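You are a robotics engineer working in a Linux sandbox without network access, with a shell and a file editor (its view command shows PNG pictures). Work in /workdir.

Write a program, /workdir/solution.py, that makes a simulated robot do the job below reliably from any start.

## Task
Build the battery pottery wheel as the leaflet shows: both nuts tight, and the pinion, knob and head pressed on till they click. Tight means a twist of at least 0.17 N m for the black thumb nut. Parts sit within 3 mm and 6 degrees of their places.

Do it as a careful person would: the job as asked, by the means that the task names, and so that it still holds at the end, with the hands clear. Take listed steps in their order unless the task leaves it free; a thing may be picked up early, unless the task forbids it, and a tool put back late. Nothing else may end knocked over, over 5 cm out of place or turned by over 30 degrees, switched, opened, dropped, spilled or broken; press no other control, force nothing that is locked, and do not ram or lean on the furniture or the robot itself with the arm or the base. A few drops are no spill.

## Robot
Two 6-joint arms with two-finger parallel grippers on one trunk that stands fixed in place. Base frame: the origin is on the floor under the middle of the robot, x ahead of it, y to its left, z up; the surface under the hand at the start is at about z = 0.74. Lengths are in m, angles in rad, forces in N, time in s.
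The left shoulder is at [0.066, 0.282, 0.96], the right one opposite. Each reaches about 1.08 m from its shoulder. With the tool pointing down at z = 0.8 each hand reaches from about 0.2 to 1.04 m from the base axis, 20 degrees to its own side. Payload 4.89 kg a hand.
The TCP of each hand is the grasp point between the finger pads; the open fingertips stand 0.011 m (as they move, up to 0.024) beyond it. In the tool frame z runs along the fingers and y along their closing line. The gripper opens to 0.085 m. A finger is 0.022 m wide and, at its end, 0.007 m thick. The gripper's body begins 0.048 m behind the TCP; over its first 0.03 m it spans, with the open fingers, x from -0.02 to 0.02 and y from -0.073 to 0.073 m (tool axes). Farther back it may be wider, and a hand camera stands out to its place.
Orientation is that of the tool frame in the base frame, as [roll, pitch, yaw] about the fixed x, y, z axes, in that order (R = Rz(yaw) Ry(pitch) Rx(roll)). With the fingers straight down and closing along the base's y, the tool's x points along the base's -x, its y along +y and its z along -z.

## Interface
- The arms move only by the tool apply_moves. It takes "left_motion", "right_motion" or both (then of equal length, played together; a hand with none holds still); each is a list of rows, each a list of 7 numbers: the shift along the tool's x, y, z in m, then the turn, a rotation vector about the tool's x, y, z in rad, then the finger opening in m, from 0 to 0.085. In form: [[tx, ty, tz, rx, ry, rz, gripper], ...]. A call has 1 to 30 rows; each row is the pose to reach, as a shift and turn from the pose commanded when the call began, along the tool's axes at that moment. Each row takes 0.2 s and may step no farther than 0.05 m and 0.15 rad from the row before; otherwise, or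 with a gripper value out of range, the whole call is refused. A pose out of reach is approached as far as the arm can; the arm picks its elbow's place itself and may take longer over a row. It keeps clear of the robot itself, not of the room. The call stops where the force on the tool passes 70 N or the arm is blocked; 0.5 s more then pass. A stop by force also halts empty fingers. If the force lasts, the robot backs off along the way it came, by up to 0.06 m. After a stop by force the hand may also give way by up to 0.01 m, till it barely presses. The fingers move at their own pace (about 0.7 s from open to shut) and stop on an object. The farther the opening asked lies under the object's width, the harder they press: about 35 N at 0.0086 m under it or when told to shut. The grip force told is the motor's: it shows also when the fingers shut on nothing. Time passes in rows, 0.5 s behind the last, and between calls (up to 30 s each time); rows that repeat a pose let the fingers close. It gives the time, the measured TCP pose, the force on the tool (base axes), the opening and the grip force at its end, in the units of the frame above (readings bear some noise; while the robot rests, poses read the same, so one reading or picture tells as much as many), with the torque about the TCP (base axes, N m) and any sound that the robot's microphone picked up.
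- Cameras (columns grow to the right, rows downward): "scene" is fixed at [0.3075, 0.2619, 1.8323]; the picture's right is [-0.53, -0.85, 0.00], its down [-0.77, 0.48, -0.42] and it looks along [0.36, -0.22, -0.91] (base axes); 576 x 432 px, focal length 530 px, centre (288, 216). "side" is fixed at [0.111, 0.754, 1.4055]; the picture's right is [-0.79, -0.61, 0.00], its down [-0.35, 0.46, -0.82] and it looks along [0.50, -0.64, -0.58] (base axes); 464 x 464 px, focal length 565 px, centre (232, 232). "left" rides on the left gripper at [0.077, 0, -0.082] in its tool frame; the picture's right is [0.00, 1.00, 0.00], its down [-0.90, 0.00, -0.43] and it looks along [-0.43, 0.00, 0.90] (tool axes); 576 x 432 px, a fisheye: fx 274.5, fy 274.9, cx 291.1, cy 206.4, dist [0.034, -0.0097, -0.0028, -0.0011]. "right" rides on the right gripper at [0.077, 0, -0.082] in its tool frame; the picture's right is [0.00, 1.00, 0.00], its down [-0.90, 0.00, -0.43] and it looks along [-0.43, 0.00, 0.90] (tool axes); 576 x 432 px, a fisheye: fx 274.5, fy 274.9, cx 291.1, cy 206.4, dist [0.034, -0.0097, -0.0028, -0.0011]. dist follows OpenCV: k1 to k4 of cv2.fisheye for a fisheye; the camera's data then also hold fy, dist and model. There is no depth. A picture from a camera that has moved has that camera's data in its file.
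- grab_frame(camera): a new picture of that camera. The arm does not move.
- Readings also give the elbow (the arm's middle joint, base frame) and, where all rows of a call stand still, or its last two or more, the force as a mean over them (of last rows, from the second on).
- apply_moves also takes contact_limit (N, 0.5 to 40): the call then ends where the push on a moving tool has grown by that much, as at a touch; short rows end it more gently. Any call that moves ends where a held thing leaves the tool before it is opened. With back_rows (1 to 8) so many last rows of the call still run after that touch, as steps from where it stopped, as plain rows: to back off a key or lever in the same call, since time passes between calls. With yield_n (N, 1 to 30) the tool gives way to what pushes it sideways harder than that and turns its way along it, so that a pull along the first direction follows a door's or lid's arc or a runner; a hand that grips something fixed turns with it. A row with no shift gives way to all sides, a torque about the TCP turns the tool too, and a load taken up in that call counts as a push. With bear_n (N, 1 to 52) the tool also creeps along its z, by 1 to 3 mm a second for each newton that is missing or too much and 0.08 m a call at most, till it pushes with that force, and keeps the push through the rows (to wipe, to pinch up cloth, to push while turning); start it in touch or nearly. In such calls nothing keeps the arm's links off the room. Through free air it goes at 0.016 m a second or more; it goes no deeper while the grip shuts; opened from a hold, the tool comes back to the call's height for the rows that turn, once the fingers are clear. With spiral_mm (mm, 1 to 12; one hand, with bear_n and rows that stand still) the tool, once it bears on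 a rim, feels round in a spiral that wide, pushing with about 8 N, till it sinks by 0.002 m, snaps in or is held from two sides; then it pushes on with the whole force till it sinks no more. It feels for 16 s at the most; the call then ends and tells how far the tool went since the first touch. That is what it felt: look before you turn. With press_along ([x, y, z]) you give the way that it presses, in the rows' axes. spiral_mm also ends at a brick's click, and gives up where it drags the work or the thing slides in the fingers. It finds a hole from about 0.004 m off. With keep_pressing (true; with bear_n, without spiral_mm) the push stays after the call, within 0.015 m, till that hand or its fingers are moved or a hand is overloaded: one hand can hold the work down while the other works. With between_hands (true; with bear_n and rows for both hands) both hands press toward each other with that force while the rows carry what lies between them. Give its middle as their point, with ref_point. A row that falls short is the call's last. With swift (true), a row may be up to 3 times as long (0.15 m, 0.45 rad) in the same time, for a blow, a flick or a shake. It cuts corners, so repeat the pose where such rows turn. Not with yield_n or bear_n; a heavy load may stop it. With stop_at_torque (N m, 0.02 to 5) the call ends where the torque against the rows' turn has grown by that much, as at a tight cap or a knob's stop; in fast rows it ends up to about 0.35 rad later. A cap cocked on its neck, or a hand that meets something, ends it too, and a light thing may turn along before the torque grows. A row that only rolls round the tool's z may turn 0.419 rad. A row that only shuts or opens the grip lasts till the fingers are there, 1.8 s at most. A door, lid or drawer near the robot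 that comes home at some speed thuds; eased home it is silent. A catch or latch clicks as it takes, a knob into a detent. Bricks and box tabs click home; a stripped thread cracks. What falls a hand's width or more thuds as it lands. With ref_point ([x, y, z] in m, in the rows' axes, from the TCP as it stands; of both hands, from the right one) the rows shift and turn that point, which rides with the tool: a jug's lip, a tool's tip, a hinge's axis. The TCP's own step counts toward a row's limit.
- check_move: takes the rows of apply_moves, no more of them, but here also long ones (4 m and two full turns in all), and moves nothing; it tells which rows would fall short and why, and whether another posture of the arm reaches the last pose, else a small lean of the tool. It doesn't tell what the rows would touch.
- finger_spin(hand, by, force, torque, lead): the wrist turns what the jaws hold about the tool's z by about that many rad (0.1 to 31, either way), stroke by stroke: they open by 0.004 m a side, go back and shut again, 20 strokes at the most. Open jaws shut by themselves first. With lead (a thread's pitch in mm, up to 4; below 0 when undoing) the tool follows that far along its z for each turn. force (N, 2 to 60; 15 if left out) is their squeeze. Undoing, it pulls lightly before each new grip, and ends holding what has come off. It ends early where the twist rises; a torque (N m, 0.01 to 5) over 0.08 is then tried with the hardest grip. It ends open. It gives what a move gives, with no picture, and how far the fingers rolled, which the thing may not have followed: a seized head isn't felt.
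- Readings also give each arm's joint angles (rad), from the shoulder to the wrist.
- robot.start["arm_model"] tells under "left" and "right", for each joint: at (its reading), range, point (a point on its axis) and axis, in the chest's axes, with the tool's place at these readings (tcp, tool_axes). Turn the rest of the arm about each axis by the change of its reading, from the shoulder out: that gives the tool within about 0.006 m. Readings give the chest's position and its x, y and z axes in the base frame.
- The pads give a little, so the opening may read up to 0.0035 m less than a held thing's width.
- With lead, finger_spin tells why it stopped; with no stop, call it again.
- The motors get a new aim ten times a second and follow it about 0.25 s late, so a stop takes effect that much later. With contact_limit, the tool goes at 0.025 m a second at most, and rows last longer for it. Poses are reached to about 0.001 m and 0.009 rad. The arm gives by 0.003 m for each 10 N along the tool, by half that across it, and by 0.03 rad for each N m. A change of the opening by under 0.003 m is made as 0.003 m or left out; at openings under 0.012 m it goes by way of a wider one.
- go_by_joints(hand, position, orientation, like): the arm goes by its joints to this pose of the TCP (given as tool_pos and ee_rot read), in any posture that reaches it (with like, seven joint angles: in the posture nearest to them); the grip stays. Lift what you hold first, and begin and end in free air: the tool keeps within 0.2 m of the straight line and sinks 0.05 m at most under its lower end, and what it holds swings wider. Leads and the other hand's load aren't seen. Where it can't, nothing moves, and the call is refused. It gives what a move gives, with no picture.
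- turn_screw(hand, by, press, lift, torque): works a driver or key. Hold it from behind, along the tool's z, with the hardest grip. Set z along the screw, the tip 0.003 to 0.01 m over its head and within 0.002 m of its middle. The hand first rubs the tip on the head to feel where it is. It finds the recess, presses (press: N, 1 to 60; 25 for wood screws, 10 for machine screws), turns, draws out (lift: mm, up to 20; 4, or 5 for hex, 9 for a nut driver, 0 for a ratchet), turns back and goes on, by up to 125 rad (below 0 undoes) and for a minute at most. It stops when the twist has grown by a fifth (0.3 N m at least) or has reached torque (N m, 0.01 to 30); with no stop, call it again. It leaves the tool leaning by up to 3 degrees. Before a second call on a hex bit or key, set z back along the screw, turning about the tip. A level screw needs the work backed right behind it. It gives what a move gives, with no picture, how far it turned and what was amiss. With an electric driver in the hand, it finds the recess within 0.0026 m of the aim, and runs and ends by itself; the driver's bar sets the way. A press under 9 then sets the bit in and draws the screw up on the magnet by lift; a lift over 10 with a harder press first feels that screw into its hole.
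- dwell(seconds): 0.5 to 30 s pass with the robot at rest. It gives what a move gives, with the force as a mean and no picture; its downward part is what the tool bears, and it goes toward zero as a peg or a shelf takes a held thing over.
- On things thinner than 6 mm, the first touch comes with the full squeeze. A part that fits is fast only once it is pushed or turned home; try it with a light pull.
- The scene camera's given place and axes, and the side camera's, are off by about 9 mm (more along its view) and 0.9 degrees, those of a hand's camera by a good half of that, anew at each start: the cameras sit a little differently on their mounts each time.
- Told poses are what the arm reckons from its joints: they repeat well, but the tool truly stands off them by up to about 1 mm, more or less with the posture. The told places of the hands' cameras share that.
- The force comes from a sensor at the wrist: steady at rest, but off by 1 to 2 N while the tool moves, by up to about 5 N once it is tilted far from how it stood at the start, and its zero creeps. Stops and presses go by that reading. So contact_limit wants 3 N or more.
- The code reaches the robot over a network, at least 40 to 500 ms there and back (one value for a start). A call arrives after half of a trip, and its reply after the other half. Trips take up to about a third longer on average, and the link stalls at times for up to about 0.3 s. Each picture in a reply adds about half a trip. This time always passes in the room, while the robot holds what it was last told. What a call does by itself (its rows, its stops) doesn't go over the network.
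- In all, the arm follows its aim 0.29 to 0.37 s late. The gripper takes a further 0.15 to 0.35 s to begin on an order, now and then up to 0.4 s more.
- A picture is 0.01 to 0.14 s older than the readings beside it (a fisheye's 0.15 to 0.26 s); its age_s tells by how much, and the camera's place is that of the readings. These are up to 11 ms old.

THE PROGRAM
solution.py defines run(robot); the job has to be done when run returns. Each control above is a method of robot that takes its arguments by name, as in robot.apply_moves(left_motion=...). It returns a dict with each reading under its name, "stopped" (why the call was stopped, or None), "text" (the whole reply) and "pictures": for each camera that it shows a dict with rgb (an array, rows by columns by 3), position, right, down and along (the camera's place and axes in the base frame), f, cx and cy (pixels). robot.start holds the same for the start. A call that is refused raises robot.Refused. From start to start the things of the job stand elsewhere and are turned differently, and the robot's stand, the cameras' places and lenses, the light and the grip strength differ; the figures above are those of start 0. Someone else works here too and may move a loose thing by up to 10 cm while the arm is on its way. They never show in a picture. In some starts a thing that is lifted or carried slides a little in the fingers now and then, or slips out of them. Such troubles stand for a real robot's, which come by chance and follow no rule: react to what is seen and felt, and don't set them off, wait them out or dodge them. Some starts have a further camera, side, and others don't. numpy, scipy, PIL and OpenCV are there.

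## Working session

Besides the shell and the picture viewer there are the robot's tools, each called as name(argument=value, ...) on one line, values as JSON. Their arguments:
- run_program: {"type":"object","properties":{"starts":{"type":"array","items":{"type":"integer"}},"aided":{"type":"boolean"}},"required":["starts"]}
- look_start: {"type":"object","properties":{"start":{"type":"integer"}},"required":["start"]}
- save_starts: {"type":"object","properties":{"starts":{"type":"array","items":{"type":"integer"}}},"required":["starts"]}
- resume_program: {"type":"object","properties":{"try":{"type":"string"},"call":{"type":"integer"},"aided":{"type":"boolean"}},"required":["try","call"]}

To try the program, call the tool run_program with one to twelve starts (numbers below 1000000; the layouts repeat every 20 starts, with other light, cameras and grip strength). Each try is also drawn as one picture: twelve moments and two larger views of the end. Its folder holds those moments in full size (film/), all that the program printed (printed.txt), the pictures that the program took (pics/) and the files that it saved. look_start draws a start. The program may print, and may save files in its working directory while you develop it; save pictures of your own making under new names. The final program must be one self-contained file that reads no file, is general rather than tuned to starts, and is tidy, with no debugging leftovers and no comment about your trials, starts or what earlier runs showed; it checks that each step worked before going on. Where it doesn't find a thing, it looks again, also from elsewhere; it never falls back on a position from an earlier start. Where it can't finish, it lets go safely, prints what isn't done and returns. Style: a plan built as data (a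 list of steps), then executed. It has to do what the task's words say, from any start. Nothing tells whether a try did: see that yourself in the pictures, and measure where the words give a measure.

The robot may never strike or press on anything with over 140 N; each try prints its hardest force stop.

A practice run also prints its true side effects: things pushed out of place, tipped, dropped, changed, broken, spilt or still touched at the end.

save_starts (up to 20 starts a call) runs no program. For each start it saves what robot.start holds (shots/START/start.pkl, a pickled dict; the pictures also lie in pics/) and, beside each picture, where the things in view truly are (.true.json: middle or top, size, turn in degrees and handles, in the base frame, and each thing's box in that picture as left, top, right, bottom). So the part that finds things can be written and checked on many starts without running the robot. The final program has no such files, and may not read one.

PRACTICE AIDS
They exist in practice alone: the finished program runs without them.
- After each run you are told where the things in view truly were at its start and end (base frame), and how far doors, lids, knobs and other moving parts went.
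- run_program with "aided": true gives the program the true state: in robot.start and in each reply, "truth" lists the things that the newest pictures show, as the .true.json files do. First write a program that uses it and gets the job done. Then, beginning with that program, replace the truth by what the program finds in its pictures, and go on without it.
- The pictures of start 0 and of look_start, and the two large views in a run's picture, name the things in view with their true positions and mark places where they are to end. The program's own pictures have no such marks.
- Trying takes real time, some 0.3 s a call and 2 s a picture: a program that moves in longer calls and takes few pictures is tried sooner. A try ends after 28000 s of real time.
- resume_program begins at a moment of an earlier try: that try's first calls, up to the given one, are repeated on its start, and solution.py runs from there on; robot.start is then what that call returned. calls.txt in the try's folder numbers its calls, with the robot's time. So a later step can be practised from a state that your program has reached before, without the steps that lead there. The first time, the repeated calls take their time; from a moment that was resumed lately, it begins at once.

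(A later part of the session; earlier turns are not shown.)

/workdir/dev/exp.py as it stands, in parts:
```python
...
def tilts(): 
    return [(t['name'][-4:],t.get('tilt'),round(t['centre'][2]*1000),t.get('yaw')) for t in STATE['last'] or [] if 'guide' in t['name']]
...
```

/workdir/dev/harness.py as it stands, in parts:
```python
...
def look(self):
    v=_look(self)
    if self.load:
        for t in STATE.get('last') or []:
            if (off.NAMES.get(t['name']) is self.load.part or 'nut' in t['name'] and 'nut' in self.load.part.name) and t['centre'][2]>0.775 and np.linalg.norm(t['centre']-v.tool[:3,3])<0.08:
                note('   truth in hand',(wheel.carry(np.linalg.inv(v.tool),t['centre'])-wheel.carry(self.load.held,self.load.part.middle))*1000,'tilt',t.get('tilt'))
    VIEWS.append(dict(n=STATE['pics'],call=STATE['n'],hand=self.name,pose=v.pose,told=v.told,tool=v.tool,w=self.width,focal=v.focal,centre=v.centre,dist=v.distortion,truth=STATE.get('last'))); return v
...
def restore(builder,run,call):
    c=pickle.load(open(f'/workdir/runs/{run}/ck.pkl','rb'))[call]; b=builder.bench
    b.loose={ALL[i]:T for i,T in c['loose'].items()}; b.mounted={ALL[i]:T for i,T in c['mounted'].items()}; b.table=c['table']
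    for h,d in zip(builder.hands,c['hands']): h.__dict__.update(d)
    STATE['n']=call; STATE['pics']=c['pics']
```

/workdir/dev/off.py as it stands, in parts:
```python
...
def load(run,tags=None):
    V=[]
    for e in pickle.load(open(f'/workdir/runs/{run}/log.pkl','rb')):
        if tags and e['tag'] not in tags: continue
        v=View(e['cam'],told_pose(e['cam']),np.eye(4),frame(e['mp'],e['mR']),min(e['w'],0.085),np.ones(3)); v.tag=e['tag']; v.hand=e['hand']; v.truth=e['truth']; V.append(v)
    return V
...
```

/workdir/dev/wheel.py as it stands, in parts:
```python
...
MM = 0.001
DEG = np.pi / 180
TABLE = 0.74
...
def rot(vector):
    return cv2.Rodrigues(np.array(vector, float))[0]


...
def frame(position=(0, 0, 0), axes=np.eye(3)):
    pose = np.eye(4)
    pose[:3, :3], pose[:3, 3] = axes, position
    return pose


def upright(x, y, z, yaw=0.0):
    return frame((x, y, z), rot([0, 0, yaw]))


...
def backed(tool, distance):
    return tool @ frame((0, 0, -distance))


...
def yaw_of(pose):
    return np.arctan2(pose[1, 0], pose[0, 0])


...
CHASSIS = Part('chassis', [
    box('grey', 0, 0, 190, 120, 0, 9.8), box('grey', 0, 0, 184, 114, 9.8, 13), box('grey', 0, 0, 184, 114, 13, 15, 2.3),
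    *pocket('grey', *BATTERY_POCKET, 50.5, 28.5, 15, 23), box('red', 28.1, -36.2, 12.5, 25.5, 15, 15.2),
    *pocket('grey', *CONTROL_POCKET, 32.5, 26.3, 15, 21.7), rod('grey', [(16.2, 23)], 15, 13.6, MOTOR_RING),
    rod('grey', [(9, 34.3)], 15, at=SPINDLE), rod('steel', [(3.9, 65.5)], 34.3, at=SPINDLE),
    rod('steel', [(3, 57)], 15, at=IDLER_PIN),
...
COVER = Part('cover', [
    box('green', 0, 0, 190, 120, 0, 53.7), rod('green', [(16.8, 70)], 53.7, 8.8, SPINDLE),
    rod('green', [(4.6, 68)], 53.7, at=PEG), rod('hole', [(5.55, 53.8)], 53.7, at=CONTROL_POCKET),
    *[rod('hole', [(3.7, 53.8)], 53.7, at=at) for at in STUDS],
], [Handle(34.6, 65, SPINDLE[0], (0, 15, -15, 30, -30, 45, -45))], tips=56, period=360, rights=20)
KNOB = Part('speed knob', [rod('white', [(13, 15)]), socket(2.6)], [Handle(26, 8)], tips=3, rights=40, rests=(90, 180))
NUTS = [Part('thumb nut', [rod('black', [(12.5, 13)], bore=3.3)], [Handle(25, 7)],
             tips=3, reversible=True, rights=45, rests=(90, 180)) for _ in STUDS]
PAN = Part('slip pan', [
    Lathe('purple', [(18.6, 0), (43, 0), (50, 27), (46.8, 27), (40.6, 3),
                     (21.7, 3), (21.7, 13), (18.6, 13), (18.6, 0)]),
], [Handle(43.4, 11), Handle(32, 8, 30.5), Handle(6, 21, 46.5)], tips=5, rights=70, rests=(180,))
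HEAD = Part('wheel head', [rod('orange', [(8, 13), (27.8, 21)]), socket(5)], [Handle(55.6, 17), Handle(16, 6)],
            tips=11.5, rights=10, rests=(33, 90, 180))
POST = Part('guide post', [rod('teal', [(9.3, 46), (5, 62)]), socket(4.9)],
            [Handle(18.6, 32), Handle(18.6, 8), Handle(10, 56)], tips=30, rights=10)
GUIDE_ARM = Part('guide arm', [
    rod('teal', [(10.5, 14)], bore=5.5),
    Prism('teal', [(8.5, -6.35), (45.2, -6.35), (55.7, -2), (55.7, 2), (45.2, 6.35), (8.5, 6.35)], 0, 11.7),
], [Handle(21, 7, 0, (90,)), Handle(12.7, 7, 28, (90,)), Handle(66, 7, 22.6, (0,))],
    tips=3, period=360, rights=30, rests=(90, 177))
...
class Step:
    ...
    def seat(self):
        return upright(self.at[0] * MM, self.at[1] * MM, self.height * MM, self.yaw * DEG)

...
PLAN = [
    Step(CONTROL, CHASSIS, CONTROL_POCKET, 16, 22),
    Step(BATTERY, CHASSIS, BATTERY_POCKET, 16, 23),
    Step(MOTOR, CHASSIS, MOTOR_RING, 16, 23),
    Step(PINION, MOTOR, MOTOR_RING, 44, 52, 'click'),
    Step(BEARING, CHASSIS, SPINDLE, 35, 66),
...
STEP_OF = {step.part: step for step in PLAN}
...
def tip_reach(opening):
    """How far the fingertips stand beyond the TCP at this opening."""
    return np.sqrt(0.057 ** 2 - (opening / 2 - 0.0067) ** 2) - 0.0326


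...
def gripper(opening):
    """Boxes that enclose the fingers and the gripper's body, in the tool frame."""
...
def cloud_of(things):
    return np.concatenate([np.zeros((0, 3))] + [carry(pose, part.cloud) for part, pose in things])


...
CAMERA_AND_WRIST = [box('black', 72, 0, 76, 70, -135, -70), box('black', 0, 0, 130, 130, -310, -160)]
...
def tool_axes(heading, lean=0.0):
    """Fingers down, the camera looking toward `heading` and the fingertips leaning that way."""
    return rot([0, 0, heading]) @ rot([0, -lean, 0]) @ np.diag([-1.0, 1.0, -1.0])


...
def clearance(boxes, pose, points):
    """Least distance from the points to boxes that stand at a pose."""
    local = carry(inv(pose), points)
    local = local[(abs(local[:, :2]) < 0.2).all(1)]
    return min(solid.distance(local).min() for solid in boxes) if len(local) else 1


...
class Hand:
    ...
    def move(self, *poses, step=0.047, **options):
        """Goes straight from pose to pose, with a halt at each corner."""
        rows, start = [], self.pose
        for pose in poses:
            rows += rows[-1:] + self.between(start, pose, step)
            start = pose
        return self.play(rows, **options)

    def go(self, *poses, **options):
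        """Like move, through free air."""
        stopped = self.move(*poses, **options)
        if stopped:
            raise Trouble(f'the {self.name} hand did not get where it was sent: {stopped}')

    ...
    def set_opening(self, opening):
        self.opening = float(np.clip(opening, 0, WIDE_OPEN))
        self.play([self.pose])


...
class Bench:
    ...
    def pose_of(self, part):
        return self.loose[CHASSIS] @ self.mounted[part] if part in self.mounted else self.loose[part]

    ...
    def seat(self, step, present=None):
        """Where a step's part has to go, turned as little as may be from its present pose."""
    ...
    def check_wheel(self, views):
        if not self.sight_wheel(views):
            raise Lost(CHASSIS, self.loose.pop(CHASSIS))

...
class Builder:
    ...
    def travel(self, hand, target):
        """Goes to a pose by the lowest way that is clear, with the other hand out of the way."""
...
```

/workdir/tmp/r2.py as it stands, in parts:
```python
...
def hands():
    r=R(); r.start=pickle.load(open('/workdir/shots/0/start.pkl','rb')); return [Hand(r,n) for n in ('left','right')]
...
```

run_program(starts=[41,34,30,28], aided=true)

```text
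start 41: the program ran to its end; ended at 2362 s after 800 calls; force stops 0; side effects: none; picture: runs/024_start41/film.png
truly, at the start (base frame, m): wheel chassis middle [0.74, 0.15, 0.776], turned -90.0 degrees; battery pack middle [0.614, 0.419, 0.749], turned -106.0 degrees; blue speed control middle [0.763, 0.336, 0.77], turned 162.0 degrees; motor middle [0.678, 0.345, 0.758], turned -60.0 degrees; black spacer sleeve middle [0.674, 0.007, 0.754], turned -136.0 degrees; brass thrust bearing middle [0.612, 0.161, 0.744], turned -2.0 degrees; yellow idler gear middle [0.655, -0.076, 0.748], turned -29.0 degrees; spindle gear middle [0.78, -0.313, 0.763], turned 21.0 degrees; green wheel cover middle [0.967, 0.499, 0.775], turned -176.0 degrees; purple slip pan middle [0.947, -0.186, 0.753], turned -9.0 degrees; teal guide post middle [0.572, 0.3, 0.771], turned 89.0 degrees; teal guide arm middle [0.852, -0.091, 0.747], turned -112.0 degrees; red pinion middle [0.899, 0.129, 0.748], turned 91.0 degrees; black thumb nut middle [0.728, -0.063, 0.746], turned -162.0 degrees; black thumb nut middle [0.627, 0.04, 0.746], turned -53.0 degrees; white speed knob middle [0.748, 0.282, 0.748], turned -84.0 degrees
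truly, at the end (base frame, m): wheel chassis middle [0.74, 0.152, 0.776], turned -90.0 degrees; battery pack middle [0.614, 0.419, 0.749], turned -106.0 degrees; blue speed control middle [0.763, 0.336, 0.77], turned 162.0 degrees; motor middle [0.678, 0.345, 0.758], turned -60.0 degrees; black spacer sleeve middle [0.674, 0.007, 0.754], turned -136.0 degrees; brass thrust bearing middle [0.612, 0.161, 0.744], turned -2.0 degrees; yellow idler gear middle [0.655, -0.076, 0.748], turned -29.0 degrees; spindle gear middle [0.78, -0.313, 0.763], turned 21.0 degrees; green wheel cover middle [0.74, 0.152, 0.786], turned -90.0 degrees; purple slip pan middle [0.741, 0.186, 0.818], turned -24.0 degrees; teal guide post middle [0.773, 0.116, 0.836], turned 30.0 degrees; teal guide arm middle [0.764, 0.137, 0.857], turned 114.0 degrees; red pinion middle [0.899, 0.129, 0.748], turned 91.0 degrees; black thumb nut middle [0.728, -0.063, 0.746], turned -162.0 degrees; black thumb nut middle [0.784, 0.071, 0.811], turned -78.0 degrees; white speed knob middle [0.748, 0.282, 0.748], turned -84.0 degrees
first [('post', 0, 836, 28.0), (' arm', 4, 857, 115.0)]
[('post', 2, 836, 31.0), (' arm', 6, 857, 114.0)]
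[('post', 0, 836, 30.0), (' arm', 4, 857, 114.0)]
[('post', 1, 836, 30.0), (' arm', 5, 857, 114.0)]
sim 2362.1 real 2647 cpu 194 pics 214

start 34: the program ran to its end; ended at 772 s after 295 calls; force stops 0; side effects: none; picture: runs/024_start34/film.png
truly, at the start (base frame, m): wheel chassis middle [0.579, 0.042, 0.776], turned -83.0 degrees; battery pack middle [0.521, 0.365, 0.749], turned -31.0 degrees; blue speed control middle [0.482, 0.219, 0.77], turned -101.0 degrees; motor middle [0.54, 0.429, 0.758], turned 164.0 degrees; black spacer sleeve middle [0.679, -0.178, 0.754], turned 67.0 degrees; brass thrust bearing middle [0.686, 0.198, 0.744], turned 174.0 degrees; yellow idler gear middle [0.721, 0.048, 0.748], turned -41.0 degrees; spindle gear middle [0.486, -0.294, 0.763], turned 147.0 degrees; green wheel cover middle [0.785, 0.428, 0.775], turned -102.0 degrees; purple slip pan middle [0.715, -0.27, 0.753], turned -116.0 degrees; teal guide post middle [0.442, -0.061, 0.771], turned 5.0 degrees; teal guide arm middle [0.58, -0.298, 0.747], turned -150.0 degrees; red pinion middle [0.663, 0.299, 0.748], turned -21.0 degrees; black thumb nut middle [0.536, -0.163, 0.746], turned 37.0 degrees; black thumb nut middle [0.622, -0.116, 0.746], turned -111.0 degrees; white speed knob middle [0.768, 0.17, 0.748], turned -178.0 degrees
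truly, at the end (base frame, m): wheel chassis middle [0.578, 0.042, 0.776], turned -82.0 degrees; battery pack middle [0.521, 0.365, 0.749], turned -31.0 degrees; blue speed control middle [0.482, 0.219, 0.77], turned -101.0 degrees; motor middle [0.54, 0.429, 0.758], turned 164.0 degrees; black spacer sleeve middle [0.679, -0.178, 0.754], turned 67.0 degrees; brass thrust bearing middle [0.686, 0.198, 0.744], turned 174.0 degrees; yellow idler gear middle [0.721, 0.048, 0.748], turned -41.0 degrees; spindle gear middle [0.486, -0.294, 0.763], turned 147.0 degrees; green wheel cover middle [0.578, 0.042, 0.786], turned -82.0 degrees; purple slip pan middle [0.574, 0.077, 0.818], turned -78.0 degrees; teal guide post middle [0.617, 0.011, 0.836], turned 2.0 degrees; teal guide arm middle [0.603, 0.029, 0.857], turned 126.0 degrees; red pinion middle [0.663, 0.299, 0.748], turned -21.0 degrees; black thumb nut middle [0.634, -0.031, 0.811], turned 32.0 degrees; black thumb nut middle [0.622, -0.116, 0.746], turned -111.0 degrees; white speed knob middle [0.768, 0.17, 0.748], turned -178.0 degrees
first [('post', 1, 836, -1.0), (' arm', 5, 857, 124.0)]
[('post', 0, 836, -1.0), (' arm', 4, 857, 123.0)]
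[('post', 0, 836, 1.0), (' arm', 4, 857, 125.0)]
[('post', 0, 836, 2.0), (' arm', 4, 857, 126.0)]
sim 771.9 real 975 cpu 80 pics 91

start 30: the program ran to its end; ended at 1681 s after 604 calls; force stops 0; side effects: none; picture: runs/024_start30/film.png
truly, at the start (base frame, m): wheel chassis middle [0.544, 0.168, 0.776], turned 154.0 degrees; battery pack middle [0.477, 0.388, 0.749], turned -92.0 degrees; blue speed control middle [0.7, 0.322, 0.77], turned 166.0 degrees; motor middle [0.54, 0.345, 0.758], turned -81.0 degrees; black spacer sleeve middle [0.429, 0.301, 0.754], turned 146.0 degrees; brass thrust bearing middle [0.665, 0.029, 0.744], turned 45.0 degrees; yellow idler gear middle [0.561, -0.078, 0.748], turned -2.0 degrees; spindle gear middle [0.448, -0.013, 0.763], turned 25.0 degrees; green wheel cover middle [0.767, 0.524, 0.775], turned -136.0 degrees; purple slip pan middle [0.688, -0.122, 0.753], turned 72.0 degrees; teal guide post middle [0.775, 0.2, 0.771], turned -43.0 degrees; teal guide arm middle [0.544, -0.175, 0.747], turned -144.0 degrees; red pinion middle [0.722, 0.217, 0.748], turned -106.0 degrees; black thumb nut middle [0.748, 0.098, 0.746], turned 100.0 degrees; black thumb nut middle [0.477, -0.188, 0.746], turned 39.0 degrees; white speed knob middle [0.476, 0.486, 0.748], turned -46.0 degrees
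truly, at the end (base frame, m): wheel chassis middle [0.544, 0.169, 0.776], turned 154.0 degrees; battery pack middle [0.477, 0.388, 0.749], turned -92.0 degrees; blue speed control middle [0.7, 0.322, 0.77], turned 166.0 degrees; motor middle [0.54, 0.345, 0.758], turned -81.0 degrees; black spacer sleeve middle [0.429, 0.301, 0.754], turned 146.0 degrees; brass thrust bearing middle [0.665, 0.029, 0.744], turned 45.0 degrees; yellow idler gear middle [0.561, -0.078, 0.748], turned -2.0 degrees; spindle gear middle [0.448, -0.013, 0.763], turned 25.0 degrees; green wheel cover middle [0.544, 0.169, 0.786], turned 154.0 degrees; purple slip pan middle [0.576, 0.153, 0.818], turned 91.0 degrees; teal guide post middle [0.497, 0.154, 0.836], turned -49.0 degrees; teal guide arm middle [0.52, 0.154, 0.857], turned 0.0 degrees; red pinion middle [0.722, 0.217, 0.748], turned -106.0 degrees; black thumb nut middle [0.452, 0.164, 0.811], turned 90.0 degrees; black thumb nut middle [0.477, -0.188, 0.746], turned 39.0 degrees; white speed knob middle [0.476, 0.486, 0.748], turned -46.0 degrees
first [('post', 1, 836, -54.0), (' arm', 5, 857, -4.0)]
[('post', 1, 836, -52.0), (' arm', 5, 857, -1.0)]
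[('post', 1, 836, -49.0), (' arm', 5, 857, -1.0)]
[('post', 1, 836, -49.0), (' arm', 5, 857, 0.0)]
sim 1681.1 real 2011 cpu 252 pics 167

start 28: the program ran to its end; ended at 1197 s after 484 calls; force stops 0; side effects: none; picture: runs/024_start28/film.png
truly, at the start (base frame, m): wheel chassis middle [0.613, 0.04, 0.776], turned 93.0 degrees; battery pack middle [0.567, 0.236, 0.749], turned -93.0 degrees; blue speed control middle [0.515, 0.287, 0.77], turned -137.0 degrees; motor middle [0.48, -0.057, 0.758], turned -121.0 degrees; black spacer sleeve middle [0.642, -0.208, 0.754], turned -125.0 degrees; brass thrust bearing middle [0.456, -0.303, 0.744], turned 166.0 degrees; yellow idler gear middle [0.486, 0.114, 0.748], turned 98.0 degrees; spindle gear middle [0.661, -0.14, 0.763], turned -92.0 degrees; green wheel cover middle [0.742, 0.314, 0.775], turned 166.0 degrees; purple slip pan middle [0.671, -0.448, 0.753], turned -137.0 degrees; teal guide post middle [0.726, -0.19, 0.771], turned 73.0 degrees; teal guide arm middle [0.542, -0.156, 0.747], turned 165.0 degrees; red pinion middle [0.474, -0.001, 0.748], turned 0.0 degrees; black thumb nut middle [0.594, -0.25, 0.746], turned 13.0 degrees; black thumb nut middle [0.676, -0.292, 0.746], turned -175.0 degrees; white speed knob middle [0.755, 0.131, 0.748], turned 27.0 degrees
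truly, at the end (base frame, m): wheel chassis middle [0.613, 0.04, 0.776], turned 92.0 degrees; battery pack middle [0.567, 0.236, 0.749], turned -93.0 degrees; blue speed control middle [0.515, 0.287, 0.77], turned -137.0 degrees; motor middle [0.48, -0.057, 0.758], turned -121.0 degrees; black spacer sleeve middle [0.642, -0.208, 0.754], turned -125.0 degrees; brass thrust bearing middle [0.456, -0.303, 0.744], turned 166.0 degrees; yellow idler gear middle [0.486, 0.114, 0.748], turned 98.0 degrees; spindle gear middle [0.661, -0.14, 0.763], turned -92.0 degrees; green wheel cover middle [0.613, 0.04, 0.786], turned 92.0 degrees; purple slip pan middle [0.615, 0.005, 0.818], turned -90.0 degrees; teal guide post middle [0.578, 0.074, 0.836], turned 169.0 degrees; teal guide arm middle [0.589, 0.055, 0.857], turned -60.0 degrees; red pinion middle [0.474, -0.001, 0.748], turned 0.0 degrees; black thumb nut middle [0.565, 0.118, 0.811], turned 33.0 degrees; black thumb nut middle [0.676, -0.292, 0.746], turned -175.0 degrees; white speed knob middle [0.755, 0.131, 0.748], turned 27.0 degrees
first [('post', 0, 836, 166.0), (' arm', 4, 857, -61.0)]
[('post', 0, 836, 166.0), (' arm', 4, 857, -61.0)]
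[('post', 0, 836, 168.0), (' arm', 4, 857, -61.0)]
[('post', 0, 836, 169.0), (' arm', 4, 857, -60.0)]
sim 1196.8 real 1496 cpu 156 pics 146
```

```bash
cd /workdir; for s in 34 41; do echo == $s; grep -E "sag|straighten|gripped|PROVOKE|TROUBLE|relay|STOP" runs/024_start$s/notes.txt | sed 's/straighten \([0-9.]*\) \([a-z]*\).*/straighten \1 \2/' | cut -c1-170; done
```

```text
== 34
[123 412s p43] sag 0.38 6.18 [ 2. 0.2 1.7 -27.3 104.3 -1.2] [('post', 3, 836, -3.0), (' arm', 6, 856, 123.0)]
[123 412s p43] straighten 6.69 left
[129 429s p44] gripped 0.0191 [ 1.9 -3.9 0.1] [('post', 3, 836, -3.0), (' arm', 6, 856, 123.0)]
[139 447s p47] sag 0.49 5.75 [ 1.2 0.6 0.8 -4.5 100.3 7.6] [('post', 2, 836, -1.0), (' arm', 6, 857, 124.0)]
[139 447s p47] straighten 6.72 left
[143 457s p48] gripped 0.0191 [ 1.5 -3.9 0.4] [('post', 2, 836, -1.0), (' arm', 6, 857, 124.0)]
[153 476s p51] sag 0.49 4.61 [ 0.9 0.4 0.8 -7.1 80.1 10.8] [('post', 1, 836, -1.0), (' arm', 5, 857, 124.0)]
[153 476s p51] PROVOKE
[153 476s p51] straighten 5.05 left
[157 486s p52] gripped 0.0189 [-2. -1.3 0.4] [('post', 1, 836, -1.0), (' arm', 5, 857, 124.0)]
[167 505s p55] sag 0.47 7.60 [ 2.6 0.5 0.9 -18.7 131.4 8.5] [('post', 4, 837, -1.0), (' arm', 8, 856, 124.0)]
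[167 505s p55] straighten 6.72 left
[171 515s p56] gripped 0.0191 [ 1.5 -3.8 -0.2] [('post', 4, 837, -1.0), (' arm', 8, 856, 124.0)]
[181 534s p59] sag 0.49 6.52 [ 1.9 -0.5 0.8 5.7 113.7 20.1] [('post', 3, 836, -1.0), (' arm', 7, 856, 124.0)]
[181 534s p59] straighten 6.69 left
[185 543s p60] gripped 0.0191 [ 3.5 -4.2 0.2] [('post', 3, 836, -1.0), (' arm', 7, 856, 124.0)]
[195 562s p63] sag 0.48 6.87 [ 2. -0. 0.8 9.7 119.6 34.5] [('post', 3, 836, 0.0), (' arm', 7, 856, 125.0)]
[195 562s p63] straighten 6.72 left
[199 572s p64] gripped 0.0189 [ 2.3 -3.9 0. ] [('post', 3, 836, 0.0), (' arm', 7, 856, 125.0)]
[209 591s p67] sag 0.47 5.64 [ 1.5 -0. 0.6 6.1 98.3 24.6] [('post', 2, 836, 0.0), (' arm', 6, 857, 124.0)]
[209 591s p67] straighten 6.71 left
[213 602s p68] gripped 0.0191 [ 1.2 -3.2 0.3] [('post', 2, 836, 0.0), (' arm', 6, 857, 124.0)]
[223 621s p71] sag 0.49 3.76 [ 0. 0.5 0.5 -11.2 64.6 -4.2] [('post', 0, 836, -1.0), (' arm', 4, 857, 123.0)]
[223 621s p71] PROVOKE
[223 621s p71] straighten 5.05 left
[227 631s p72] gripped 0.0189 [-1.3 -1.6 0.6] [('post', 0, 836, -1.0), (' arm', 4, 857, 123.0)]
[237 650s p75] sag 0.44 7.75 [ 2.7 0.5 0.7 -22.6 133.4 38.7] [('post', 4, 837, 1.0), (' arm', 8, 856, 125.0)]
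[237 650s p75] straighten 6.72 left
[241 661s p76] gripped 0.0191 [ 2.7 -4.7 0.2] [('post', 4, 837, 1.0), (' arm', 8, 856, 125.0)]
[251 680s p79] sag 0.52 5.26 [ 1.4 0.4 1. -9.9 91.2 54.1] [('post', 2, 836, 2.0), (' arm', 6, 857, 126.0)]
[251 680s p79] straighten 6.71 left
[255 690s p80] gripped 0.0191 [ 2.4 -3.9 0. ] [('post', 2, 836, 2.0), (' arm', 6, 857, 126.0)]
[265 709s p83] sag 0.50 3.93 [ 0.3 0.4 0.5 -9.6 67.9 41. ] [('post', 0, 836, 1.0), (' arm', 4, 857, 125.0)]
[265 709s p83] PROVOKE
[265 709s p83] straighten 5.05 left
[269 719s p84] gripped 0.0189 [-2.7 -0.8 0.5] [('post', 0, 836, 1.0), (' arm', 4, 857, 125.0)]
[279 738s p87] sag 0.45 7.74 [ 2.7 0.8 0.4 -19.6 133.8 54.7] [('post', 4, 837, 2.0), (' arm', 8, 856, 126.0)]
[279 738s p87] straighten 6.71 left
[283 747s p88] gripped 0.0189 [ 2.4 -3.5 -0.6] [('post', 4, 837, 2.0), (' arm', 8, 856, 126.0)]
[293 766s p91] sag 0.52 3.87 [ 0.4 0.4 0.8 -5. 67.4 57.9] [('post', 0, 836, 2.0), (' arm', 4, 857, 126.0)]
== 41
[124 498s p43] sag 0.39 3.58 [ -0.8 0.1 0.3 -13.5 61.1 8.8] [('post', 0, 836, 28.0), (' arm', 4, 857, 115.0)]
[124 498s p43] PROVOKE
[124 498s p43] straighten 4.42 right
[130 518s p44] gripped 0.0191 [-0.5 3. 1.2] [('post', 0, 836, 28.0), (' arm', 4, 857, 115.0)]
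[141 546s p47] sag 0.42 7.52 [ 2.4 -1.2 1.2 -31.4 127.5 37. ] [('post', 4, 837, 28.0), (' arm', 8, 856, 117.0)]
[141 546s p47] straighten 7.04 right
[147 566s p48] gripped 0.0191 [ 1.8 -1.8 0.4] [('post', 4, 837, 28.0), (' arm', 8, 856, 117.0)]
[158 593s p51] sag 0.37 7.27 [ 1.8 -0.4 1.4 -27. 124. 54.2] [('post', 3, 836, 30.0), (' arm', 7, 856, 118.0)]
[158 593s p51] straighten 7.04 right
[164 614s p52] gripped 0.0187 [ 2.6 -1.7 -0.6] [('post', 3, 836, 30.0), (' arm', 7, 856, 118.0)]
[175 640s p55] sag 0.39 5.95 [ 1.5 -0.5 0.8 -14.8 102.8 70.8] [('post', 3, 836, 31.0), (' arm', 6, 856, 118.0)]
[175 640s p55] TROUBLE the guide arm is not where it should be
[189 706s p61] relay guide arm left 0.021 0.012 0 0 [630. 50. 767.3]
[219 790s p70] sag 0.40 7.88 [ 2.7 -0.8 1.4 -32. 133.8 3.5] [('post', 4, 837, 31.0), (' arm', 8, 856, 115.0)]
[219 790s p70] straighten 7.04 right
[225 811s p71] gripped 0.0191 [ 1.7 -1.7 -0.3] [('post', 4, 837, 31.0), (' arm', 8, 856, 115.0)]
[236 838s p74] sag 0.42 6.87 [ 2.2 -0.6 0.9 -24.5 117.3 -1.1] [('post', 3, 836, 31.0), (' arm', 7, 856, 114.0)]
[236 838s p74] straighten 7.04 right
[242 859s p75] gripped 0.0191 [ 2.2 -2. 0.4] [('post', 3, 836, 31.0), (' arm', 7, 856, 114.0)]
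[253 886s p78] sag 0.35 6.76 [ 1.7 -0.4 1.3 -18.9 116.4 -10.5] [('post', 3, 836, 31.0), (' arm', 6, 856, 114.0)]
[253 886s p78] straighten 7.04 right
[259 907s p79] gripped 0.0187 [ 0.4 -1.9 -0.3] [('post', 3, 836, 31.0), (' arm', 6, 856, 114.0)]
[270 934s p82] sag 0.40 5.63 [ 1.4 -0.5 0.8 -29.6 93.6 -4. ] [('post', 2, 836, 31.0), (' arm', 6, 857, 114.0)]
[270 934s p82] straighten 7.04 right
[276 955s p83] gripped 0.0191 [ 1.9 -2.1 -0.6] [('post', 2, 836, 31.0), (' arm', 6, 857, 114.0)]
[287 982s p86] sag 0.38 5.22 [ 1.3 -0.4 1. -18. 89.3 -3.4] [('post', 2, 836, 31.0), (' arm', 5, 857, 114.0)]
[287 982s p86] TROUBLE the guide arm sags
[287 982s p86] relay guide arm left 0.021 0.012 0 0 [630. 50. 767.3]
[317 1050s p95] sag 0.38 8.27 [ 2.5 -1. 1. -28.1 141.6 7.6] [('post', 4, 837, 31.0), (' arm', 8, 856, 115.0)]
[317 1050s p95] straighten 7.04 right
[323 1070s p96] gripped 0.0191 [ 2. -0.9 -0.8] [('post', 4, 837, 31.0), (' arm', 8, 856, 115.0)]
[334 1097s p99] sag 0.41 6.91 [ 2.2 -0.6 1.2 -27.1 117.5 8.3] [('post', 3, 836, 31.0), (' arm', 7, 856, 115.0)]
[334 1097s p99] straighten 7.04 right
[340 1119s p100] gripped 0.0187 [ 1.2 -3. -0.2] [('post', 3, 836, 31.0), (' arm', 7, 856, 115.0)]
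[351 1146s p103] sag 0.40 6.88 [ 2. -0.7 1.4 -33.4 115.3 -5.5] [('post', 3, 836, 31.0), (' arm', 7, 856, 114.0)]
[351 1146s p103] straighten 7.04 right
[357 1167s p104] gripped 0.0191 [ 1.8 -2.4 -0.4] [('post', 3, 836, 31.0), (' arm', 7, 856, 114.0)]
[368 1194s p107] sag 0.39 5.10 [ 1.3 -0.4 1.1 -27.5 84.6 -4. ] [('post', 2, 836, 31.0), (' arm', 6, 857, 114.0)]
[368 1194s p107] PROVOKE
[368 1194s p107] straighten 4.37 right
[374 1214s p108] gripped 0.0187 [-2.1 2.2 -0.2] [('post', 2, 836, 31.0), (' arm', 6, 857, 114.0)]
[385 1241s p111] sag 0.42 8.46 [ 2.6 -0.7 1. -44.6 140.8 6.6] [('post', 4, 837, 31.0), (' arm', 8, 856, 115.0)]
[385 1241s p111] straighten 7.04 right
[391 1262s p112] gripped 0.0191 [ 1.2 -1.8 -0.5] [('post', 4, 837, 31.0), (' arm', 8, 856, 115.0)]
[402 1289s p115] sag 0.39 7.69 [ 2.4 -0.8 1. -32.4 130.3 -14.3] [('post', 4, 836, 31.0), (' arm', 8, 856, 114.0)]
[402 1289s p115] straighten 7.04 right
[408 1310s p116] gripped 0.0187 [ 2.7 -2.2 -0.1] [('post', 4, 836, 31.0), (' arm', 8, 856, 114.0)]
[419 1337s p119] sag 0.39 7.73 [ 2.2 -0.6 0.9 -28.7 131.9 -21.5] [('post', 3, 836, 31.0), (' arm', 7, 856, 113.0)]
[419 1337s p119] straighten 7.04 right
[425 1357s p120] gripped 0.0187 [ 1.4 -1.4 0.1] [('post', 3, 836, 31.0), (' arm', 7, 856, 113.0)]
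[436 1384s p123] sag 0.42 6.64 [ 1.6 -0.5 0.9 -23.6 113.5 -31.5] [('post', 3, 836, 31.0), (' arm', 7, 856, 113.0)]
[436 1384s p123] straighten 7.04 right
[442 1406s p124] gripped 0.0187 [ 2.2 -1.9 -0.2] [('post', 3, 836, 31.0), (' arm', 7, 856, 113.0)]
[453 1433s p127] sag 0.41 6.57 [ 1.5 -0.5 1.2 -27.2 111.4 -37. ] [('post', 2, 836, 30.0), (' arm', 6, 856, 112.0)]
[453 1433s p127] TROUBLE the guide arm sags
[453 1433s p127] relay guide arm left 0.021 0.012 0 0 [630. 50. 767.3]
[483 1501s p136] sag 0.39 8.09 [ 2.7 -0.6 1.7 -17.8 140.1 -7.2] [('post', 4, 837, 30.0), (' arm', 8, 856, 114.0)]
[483 1501s p136] straighten 7.04 right
[489 1522s p137] gripped 0.0187 [ 1.7 -1.7 -0.4] [('post', 4, 837, 30.0), (' arm', 8, 856, 114.0)]
[500 1549s p140] sag 0.41 7.32 [ 2.4 -0.6 1.4 -29.9 124.2 -20.2] [('post', 4, 836, 31.0), (' arm', 8, 856, 113.0)]
[500 1549s p140] straighten 7.04 right
[506 1570s p141] gripped 0.0187 [ 2.3 -2. -0.2] [('post', 4, 836, 31.0), (' arm', 8, 856, 113.0)]
[517 1596s p144] sag 0.39 7.38 [ 2.4 -0.6 1.5 -28.4 125.6 -15.3] [('post', 3, 836, 31.0), (' arm', 7, 856, 114.0)]
[517 1596s p144] straighten 7.04 right
[523 1618s p145] gripped 0.0187 [ 2.6 -1.6 -0.7] [('post', 3, 836, 31.0), (' arm', 7, 856, 114.0)]
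[534 1645s p148] sag 0.40 7.19 [ 2. -0.5 1.5 -25.8 122.8 -19.9] [('post', 3, 836, 31.0), (' arm', 7, 856, 113.0)]
[534 1645s p148] straighten 7.04 right
[540 1666s p149] gripped 0.0191 [ 1.7 -1.5 0. ] [('post', 3, 836, 31.0), (' arm', 7, 856, 113.0)]
[551 1693s p152] sag 0.39 6.24 [ 1.7 -0.3 1.2 -25.1 106. -21.9] [('post', 2, 836, 31.0), (' arm', 6, 856, 113.0)]
[551 1693s p152] TROUBLE the guide arm sags
[551 1693s p152] relay guide arm left 0.021 0.012 0 0 [630. 50. 767.3]
[581 1760s p161] sag 0.40 7.92 [ 2.7 -0.8 1.1 -27.4 135.5 -0. ] [('post', 4, 837, 31.0), (' arm', 8, 856, 114.0)]
[581 1760s p161] straighten 7.04 right
[587 1781s p162] gripped 0.0191 [ 1.4 -2.1 0.1] [('post', 4, 837, 31.0), (' arm', 8, 856, 114.0)]
[598 1808s p165] sag 0.40 7.11 [ 2.2 -0.7 1.5 -28.6 120.8 -11.5] [('post', 3, 836, 31.0), (' arm', 7, 856, 114.0)]
[598 1808s p165] straighten 7.04 right
[604 1829s p166] gripped 0.0187 [ 0.8 -1.3 -0.5] [('post', 3, 836, 31.0), (' arm', 7, 856, 114.0)]
[615 1856s p169] sag 0.42 6.22 [ 1.3 -0.4 1. -18.5 107. -36.2] [('post', 2, 836, 30.0), (' arm', 6, 857, 113.0)]
[615 1856s p169] straighten 7.04 right
[621 1878s p170] gripped 0.0191 [ 1.2 -2.6 -0.5] [('post', 2, 836, 30.0), (' arm', 6, 857, 113.0)]
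[632 1905s p173] sag 0.39 5.53 [ 1.1 -0.3 0.9 -25.9 92.9 -34.2] [('post', 2, 836, 31.0), (' arm', 6, 857, 113.0)]
[632 1905s p173] straighten 7.04 right
[638 1926s p174] gripped 0.0191 [ 1.5 -1.5 -0.4] [('post', 2, 836, 31.0), (' arm', 6, 857, 113.0)]
[649 1953s p177] sag 0.40 6.16 [ 1.1 -0.4 1. -26.7 104.2 -37.9] [('post', 2, 836, 30.0), (' arm', 6, 857, 113.0)]
[649 1953s p177] TROUBLE the guide arm sags
[649 1953s p177] relay guide arm left 0.021 0.012 0 0 [630. 50. 767.3]
[679 2020s p186] sag 0.39 6.32 [ 1.5 -0.6 0.9 -26.7 107. -10.7] [('post', 3, 836, 31.0), (' arm', 6, 856, 114.0)]
[679 2020s p186] straighten 7.04 right
[685 2040s p187] gripped 0.0191 [ 1.6 -1.6 0.6] [('post', 3, 836, 31.0), (' arm', 6, 856, 114.0)]
[696 2067s p190] sag 0.39 5.97 [ 1.4 -0.3 0.8 -18.6 102.4 -14.5] [('post', 2, 836, 30.0), (' arm', 6, 856, 114.0)]
[696 2067s p190] straighten 7.04 right
[702 2088s p191] gripped 0.0187 [ 1.6 -1.5 0. ] [('post', 2, 836, 30.0), (' arm', 6, 856, 114.0)]
[713 2115s p194] sag 0.35 4.14 [ -0.1 -0.2 0.9 -29.7 65.9 -15.5] [('post', 0, 836, 30.0), (' arm', 4, 857, 114.0)]
[713 2115s p194] PROVOKE
[713 2115s p194] straighten 4.46 right
[719 2136s p195] gripped 0.0191 [-2.5 2.2 1.1] [('post', 0, 836, 30.0), (' arm', 4, 857, 114.0)]
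[730 2163s p198] sag 0.38 7.87 [ 2.5 -1.3 0.8 -46.4 129.3 0.2] [('post', 4, 837, 31.0), (' arm', 8, 856, 114.0)]
[730 2163s p198] straighten 7.04 right
[736 2184s p199] gripped 0.0191 [ 1.3 -1.9 -0.1] [('post', 4, 837, 31.0), (' arm', 8, 856, 114.0)]
[747 2211s p202] sag 0.40 7.34 [ 2. -0.4 0.8 -25.1 125.7 13.4] [('post', 3, 836, 32.0), (' arm', 7, 856, 115.0)]
[747 2211s p202] straighten 7.04 right
[753 2232s p203] gripped 0.0187 [ 2. -1.4 -0.7] [('post', 3, 836, 32.0), (' arm', 7, 856, 115.0)]
[764 2259s p206] sag 0.42 7.03 [ 1.8 -0.5 1. -34. 117.9 0.9] [('post', 3, 836, 31.0), (' arm', 7, 856, 115.0)]
[764 2259s p206] straighten 7.04 right
[770 2280s p207] gripped 0.0187 [ 3. -1.9 -0.5] [('post', 3, 836, 31.0), (' arm', 7, 856, 115.0)]
[781 2307s p210] sag 0.41 5.75 [ 1.4 -0.4 0.9 -25.4 97.1 -9.8] [('post', 2, 836, 30.0), (' arm', 6, 857, 114.0)]
[781 2307s p210] straighten 7.04 right
[787 2328s p211] gripped 0.0191 [ 1.7 -1.4 0.2] [('post', 2, 836, 30.0), (' arm', 6, 857, 114.0)]
[798 2355s p214] sag 0.38 4.68 [ 0.9 -0.2 0.9 -20.9 78.9 -6.3] [('post', 1, 836, 30.0), (' arm', 5, 857, 114.0)]
```

```bash
cd /workdir; python - <<'EOF'
import pickle
print(sorted(pickle.load(open('runs/024_start41/ck.pkl','rb'))))
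EOF
sed -n 122,127p runs/024_start41/calls.txt | cut -c1-150
cat > tmp/s3.py <<'EOF'
import sys,json,glob; sys.path.insert(0,'dev'); import harness,pickle
from wheel import *
class R: pass
r=R(); r.start=pickle.load(open(f'shots/1/start.pkl','rb')); b=Builder(r); bench=b.bench; bench.loose[CHASSIS]=upright(.74,.15,TABLE,-90*DEG)
for st in PLAN: bench.mounted[st.part]=st.seat
bench.mounted[GUIDE_ARM]=STEP_OF[GUIDE_ARM].seat@frame((3*MM,0,1.5*MM),rot([0,8*DEG,0]))
step=PLAN[-1]; foot = upright(*bench.seat(STEP_OF[POST])[:3, 3], yaw_of(bench.seat(step))) @ frame((1.5*MM, 0, 0))
P={p:cloud_of([(p,bench.pose_of(p))]) for p in (COVER,PAN,HEAD,KNOB,NUTS[0],GUIDE_ARM)}
w=18.6*MM
for turn in (-70,-60,-50,70,60,50):
  out=[]
  for lean,h,depth in product((45,50,55,62),range(14,27,2),(3,6,9)):
    pick=backed(foot@frame((0,0,h*MM),tool_axes(turn*DEG,lean*DEG)),tip_reach(w)-depth*MM)
    c={p.name[-4:]:round(clearance(gripper(w+10*MM)+CAMERA_AND_WRIST,pick,x)*1000,1) for p,x in P.items()}
    low=h-min(depth/np.cos(lean*DEG),11/np.sin(lean*DEG))
    if min(c.values())>1.5: out.append((round(float(low),1),lean,h,depth,float(min(c.values())),min(c,key=c.get)))
  print(turn,sorted(out)[:7])
EOF
python tmp/s3.py
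```

```text
[9, 24, 30, 52, 69, 85, 101, 124, 133, 189, 199, 287, 297, 368, 377, 453, 463, 551, 561, 649, 659, 713, 722]
122 493.4 s grab_frame
123 497.5 s apply_moves
124 498.0 s grab_frame
125 503.5 s apply_moves
126 509.1 s apply_moves
127 511.7 s apply_moves
-70 [(2.0, 50, 16, 9, 2.4, 'over'), (3.3, 45, 16, 9, 2.6, ' arm'), (4.0, 50, 18, 9, 2.8, ' nut'), (4.6, 55, 18, 9, 2.5, ' nut'), (5.3, 45, 18, 9, 2.4, ' arm'), (5.5, 45, 14, 6, 1.6, 'over'), (5.5, 55, 16, 6, 1.9, ' nut')]
-60 [(3.3, 45, 16, 9, 1.6, 'over'), (4.0, 50, 18, 9, 2.6, ' pan'), (4.6, 55, 18, 9, 2.0, ' pan'), (4.7, 50, 14, 6, 2.1, 'over'), (5.3, 45, 18, 9, 2.7, ' pan'), (5.5, 45, 14, 6, 2.4, 'over'), (5.5, 55, 16, 6, 2.5, ' nut')]
-50 [(2.0, 50, 16, 9, 2.1, 'over'), (3.3, 45, 16, 9, 1.8, 'over'), (4.0, 50, 18, 9, 2.8, ' pan'), (5.3, 45, 18, 9, 2.5, ' pan'), (5.5, 45, 14, 6, 1.8, 'over'), (6.0, 50, 20, 9, 2.0, ' pan'), (6.6, 55, 20, 9, 2.0, ' pan')]
70 [(1.5, 62, 14, 6, 1.7, 'over'), (2.0, 50, 16, 9, 2.4, 'over'), (3.3, 45, 16, 9, 1.9, 'over'), (3.5, 55, 14, 6, 1.9, 'over'), (3.5, 62, 16, 6, 2.7, 'over'), (3.5, 62, 16, 9, 2.6, 'over'), (4.0, 50, 18, 9, 3.1, ' pan')]
60 [(1.5, 62, 14, 6, 1.7, 'over'), (2.0, 50, 16, 9, 2.3, 'over'), (2.6, 55, 16, 9, 1.6, 'over'), (3.3, 45, 16, 9, 2.3, 'over'), (3.5, 55, 14, 6, 2.1, 'over'), (3.5, 62, 16, 6, 2.7, 'over'), (3.5, 62, 16, 9, 2.4, 'over')]
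50 [(2.0, 50, 16, 9, 1.9, 'over'), (4.0, 50, 18, 9, 2.7, ' nut'), (4.6, 55, 18, 9, 2.2, ' nut'), (4.7, 50, 14, 6, 1.8, 'over'), (5.3, 45, 18, 9, 2.7, ' arm'), (5.5, 45, 14, 6, 1.9, 'over'), (5.5, 55, 16, 6, 2.1, ' nut')]
```

```bash
cd /workdir; cat >> dev/exp.py <<'EOF'
def pinch(res,variants,reps=3,turn=-70,side=1):
    def body(robot):
        b=Builder(robot); bench=b.bench; harness.restore(b,*res); step=PLAN[-1]; hand=b.hands[side]; w=18.6*MM; play=10*MM
        def tool(lean,h,depth,snug):
            foot=upright(*bench.seat(STEP_OF[POST])[:3,3],yaw_of(bench.seat(step)))@frame((snug*MM,0,0))
            return backed(foot@frame((0,0,h*MM),tool_axes(turn*DEG,lean*DEG)),tip_reach(w)-depth*MM)
        def T(): hand.look(); return [(t[1],t[3]) for t in tilts()]
        hand.opening=w+play; b.travel(hand,backed(tool(55,24,6,0),0.055))
        for v in variants:
          hand.go(backed(tool(55,24,6,0),0.055)); bench.check_wheel([hand.look()]); hand.go(backed(tool(55,24,6,0),0.045),tool(55,24,6,0),contact_limit=6)
          for k in range(reps):
            hand.go(tool(55,24,6,-2)); hand.set_opening(0); hand.set_opening(w+play); t0=T()
            *g,mode=v
            st=hand.move(tool(*g[:3],0 if mode=='push' else g[3]),contact_limit=6); idle=hand.force
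            if mode=='push': hand.move(tool(*g[:3],g[3]+play/2/MM),step=MM)
            else: hand.set_opening(0)
            f=hand.force-idle; t1=T()
            if mode=='relief': hand.move(frame((*(SG*f)[:2],0))@hand.pose)
            f2=hand.force-idle
            if mode=='push': hand.move(tool(*g[:3],0),step=2*MM)
            else: hand.set_opening(w+play)
            print(v,st or '',t0,f.round(1),t1,f2.round(1),T())
            hand.go(tool(55,24,6,0))
        hand.go(backed(hand.pose,0.055))
    return body
SG=0.2*MM
EOF
cat > solution.py <<'EOF'
import sys; sys.path.insert(0,'/workdir/dev')
import harness, exp
def run(robot): harness.run(robot, exp.pinch(('024_start41',124),[(55,24,6,2,''),(50,18,9,2,''),(50,18,9,1.2,''),(55,24,6,2,'relief'),(50,18,9,1.5,'push'),(55,24,6,1,''),(50,18,9,3,'')]))
EOF
```

```text
(no output)
```

resume_program(try="024_start41", call=124, aided=true)

```text
start 41: the program ran to its end; ended at 860 s after 238 calls; force stops 0; side effects: none; picture: runs/025_start41/film.png
truly, at the start (base frame, m): wheel chassis middle [0.74, 0.15, 0.776], turned -90.0 degrees; battery pack middle [0.614, 0.419, 0.749], turned -106.0 degrees; blue speed control middle [0.763, 0.336, 0.77], turned 162.0 degrees; motor middle [0.678, 0.345, 0.758], turned -60.0 degrees; black spacer sleeve middle [0.674, 0.007, 0.754], turned -136.0 degrees; brass thrust bearing middle [0.612, 0.161, 0.744], turned -2.0 degrees; yellow idler gear middle [0.655, -0.076, 0.748], turned -29.0 degrees; spindle gear middle [0.78, -0.313, 0.763], turned 21.0 degrees; green wheel cover middle [0.967, 0.499, 0.775], turned -176.0 degrees; purple slip pan middle [0.947, -0.186, 0.753], turned -9.0 degrees; teal guide post middle [0.572,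 0.3, 0.771], turned 89.0 degrees; teal guide arm middle [0.852, -0.091, 0.747], turned -112.0 degrees; red pinion middle [0.899, 0.129, 0.748], turned 91.0 degrees; black thumb nut middle [0.728, -0.063, 0.746], turned -162.0 degrees; black thumb nut middle [0.627, 0.04, 0.746], turned -53.0 degrees; white speed knob middle [0.748, 0.282, 0.748], turned -84.0 degrees
truly, at the end (base frame, m): wheel chassis middle [0.739, 0.151, 0.776], turned -90.0 degrees; battery pack middle [0.614, 0.419, 0.749], turned -106.0 degrees; blue speed control middle [0.763, 0.336, 0.77], turned 162.0 degrees; motor middle [0.678, 0.345, 0.758], turned -60.0 degrees; black spacer sleeve middle [0.674, 0.007, 0.754], turned -136.0 degrees; brass thrust bearing middle [0.612, 0.161, 0.744], turned -2.0 degrees; yellow idler gear middle [0.655, -0.076, 0.748], turned -29.0 degrees; spindle gear middle [0.78, -0.313, 0.763], turned 21.0 degrees; green wheel cover middle [0.74, 0.152, 0.786], turned -90.0 degrees; purple slip pan middle [0.74, 0.187, 0.818], turned -23.0 degrees; teal guide post middle [0.773, 0.117, 0.837], turned 37.0 degrees; teal guide arm middle [0.765, 0.14, 0.856], turned 111.0 degrees; red pinion middle [0.899, 0.129, 0.748], turned 91.0 degrees; black thumb nut middle [0.728, -0.063, 0.746], turned -162.0 degrees; black thumb nut middle [0.784, 0.071, 0.811], turned -78.0 degrees; white speed knob middle [0.748, 0.282, 0.748], turned -84.0 degrees
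 1.1] [(3, 30.0), (7, 118.0)]
(55, 24, 6, 2, '')  [(4, 29.0), (8, 117.0)] [ 2.8 -2.1 -1. ] [(2, 30.0), (5, 118.0)] [ 2.8 -2.1 -1. ] [(3, 30.0), (7, 118.0)]
(50, 18, 9, 2, '')  [(5, 29.0), (8, 118.0)] [ 2.  -1.6  0.2] [(1, 29.0), (4, 114.0)] [ 2.  -1.6  0.2] [(3, 27.0), (7, 113.0)]
(50, 18, 9, 2, '')  [(4, 26.0), (8, 111.0)] [ 1.9 -2.6 -0.2] [(1, 26.0), (5, 111.0)] [ 1.9 -2.6 -0.2] [(4, 27.0), (8, 112.0)]
(50, 18, 9, 2, '')  [(4, 27.0), (8, 109.0)] [ 1.9 -1.7  0.3] [(1, 27.0), (5, 108.0)] [ 1.9 -1.7  0.3] [(4, 27.0), (8, 108.0)]
(50, 18, 9, 1.2, '')  [(4, 26.0), (8, 107.0)] [ 1.7 -1.9 -0.2] [(2, 27.0), (5, 108.0)] [ 1.7 -1.9 -0.2] [(4, 28.0), (8, 109.0)]
(50, 18, 9, 1.2, '')  [(4, 27.0), (8, 107.0)] [ 2.  -1.5  0. ] [(1, 27.0), (5, 106.0)] [ 2.  -1.5  0. ] [(2, 28.0), (6, 107.0)]
(50, 18, 9, 1.2, '')  [(4, 28.0), (8, 107.0)] [ 1.6 -2.5  0.2] [(2, 28.0), (5, 107.0)] [ 1.6 -2.5  0.2] [(3, 29.0), (8, 108.0)]
(55, 24, 6, 2, 'relief')  [(4, 29.0), (8, 107.0)] [ 2.5 -3.7  0.1] [(2, 29.0), (6, 108.0)] [ 2.4 -1.8 -0.3] [(3, 30.0), (7, 109.0)]
(55, 24, 6, 2, 'relief')  [(4, 30.0), (8, 108.0)] [ 1.1 -3.  -0.8] [(2, 30.0), (6, 108.0)] [ 1.4 -2.7 -0.9] [(4, 30.0), (8, 108.0)]
(55, 24, 6, 2, 'relief')  [(4, 29.0), (8, 106.0)] [ 1.8 -1.8 -0.1] [(3, 30.0), (6, 107.0)] [ 1.  -1.9 -0.4] [(3, 31.0), (7, 108.0)]
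(50, 18, 9, 1.5, 'push')  [(4, 32.0), (8, 109.0)] [ 1.8 -2.8 -0.2] [(4, 31.0), (8, 108.0)] [ 1.8 -2.8 -0.2] [(4, 30.0), (8, 107.0)]
(50, 18, 9, 1.5, 'push')  [(4, 30.0), (8, 107.0)] [ 0.6 -4.  -0.3] [(3, 30.0), (7, 107.0)] [ 0.6 -4.  -0.3] [(4, 32.0), (8, 109.0)]
(50, 18, 9, 1.5, 'push')  [(4, 31.0), (8, 108.0)] [ 2.7 -2.9  0.8] [(2, 34.0), (6, 111.0)] [ 2.7 -2.9  0.8] [(3, 32.0), (7, 110.0)]
(55, 24, 6, 1, '')  [(4, 33.0), (8, 110.0)] [ 0.8 -1.9 -0.6] [(1, 34.0), (5, 105.0)] [ 0.8 -1.9 -0.6] [(3, 34.0), (7, 106.0)]
(55, 24, 6, 1, '')  [(4, 34.0), (8, 104.0)] [ 1.7 -2.4  0.2] [(2, 34.0), (5, 104.0)] [ 1.7 -2.4  0.2] [(4, 35.0), (8, 105.0)]
(55, 24, 6, 1, '')  [(4, 35.0), (8, 103.0)] [ 0.8 -1.3  0. ] [(2, 35.0), (6, 102.0)] [ 0.8 -1.3  0. ] [(3, 35.0), (7, 102.0)]
(50, 18, 9, 3, '')  [(4, 35.0), (8, 102.0)] [ 1.3 -4.   0. ] [(2, 34.0), (5, 103.0)] [ 1.3 -4.   0. ] [(2, 35.0), (5, 103.0)]
(50, 18, 9, 3, '')  [(4, 35.0), (8, 104.0)] [ 0.3 -3.2  0.3] [(2, 36.0), (5, 107.0)] [ 0.3 -3.2  0.3] [(4, 38.0), (8, 109.0)]
(50, 18, 9, 3, '')  [(4, 38.0), (8, 109.0)] [ 2.  -2.  -0.5] [(1, 37.0), (5, 112.0)] [ 2.  -2.  -0.5] [(4, 37.0), (8, 111.0)]
sim 860.0 real 571 cpu 4 pics 113
```

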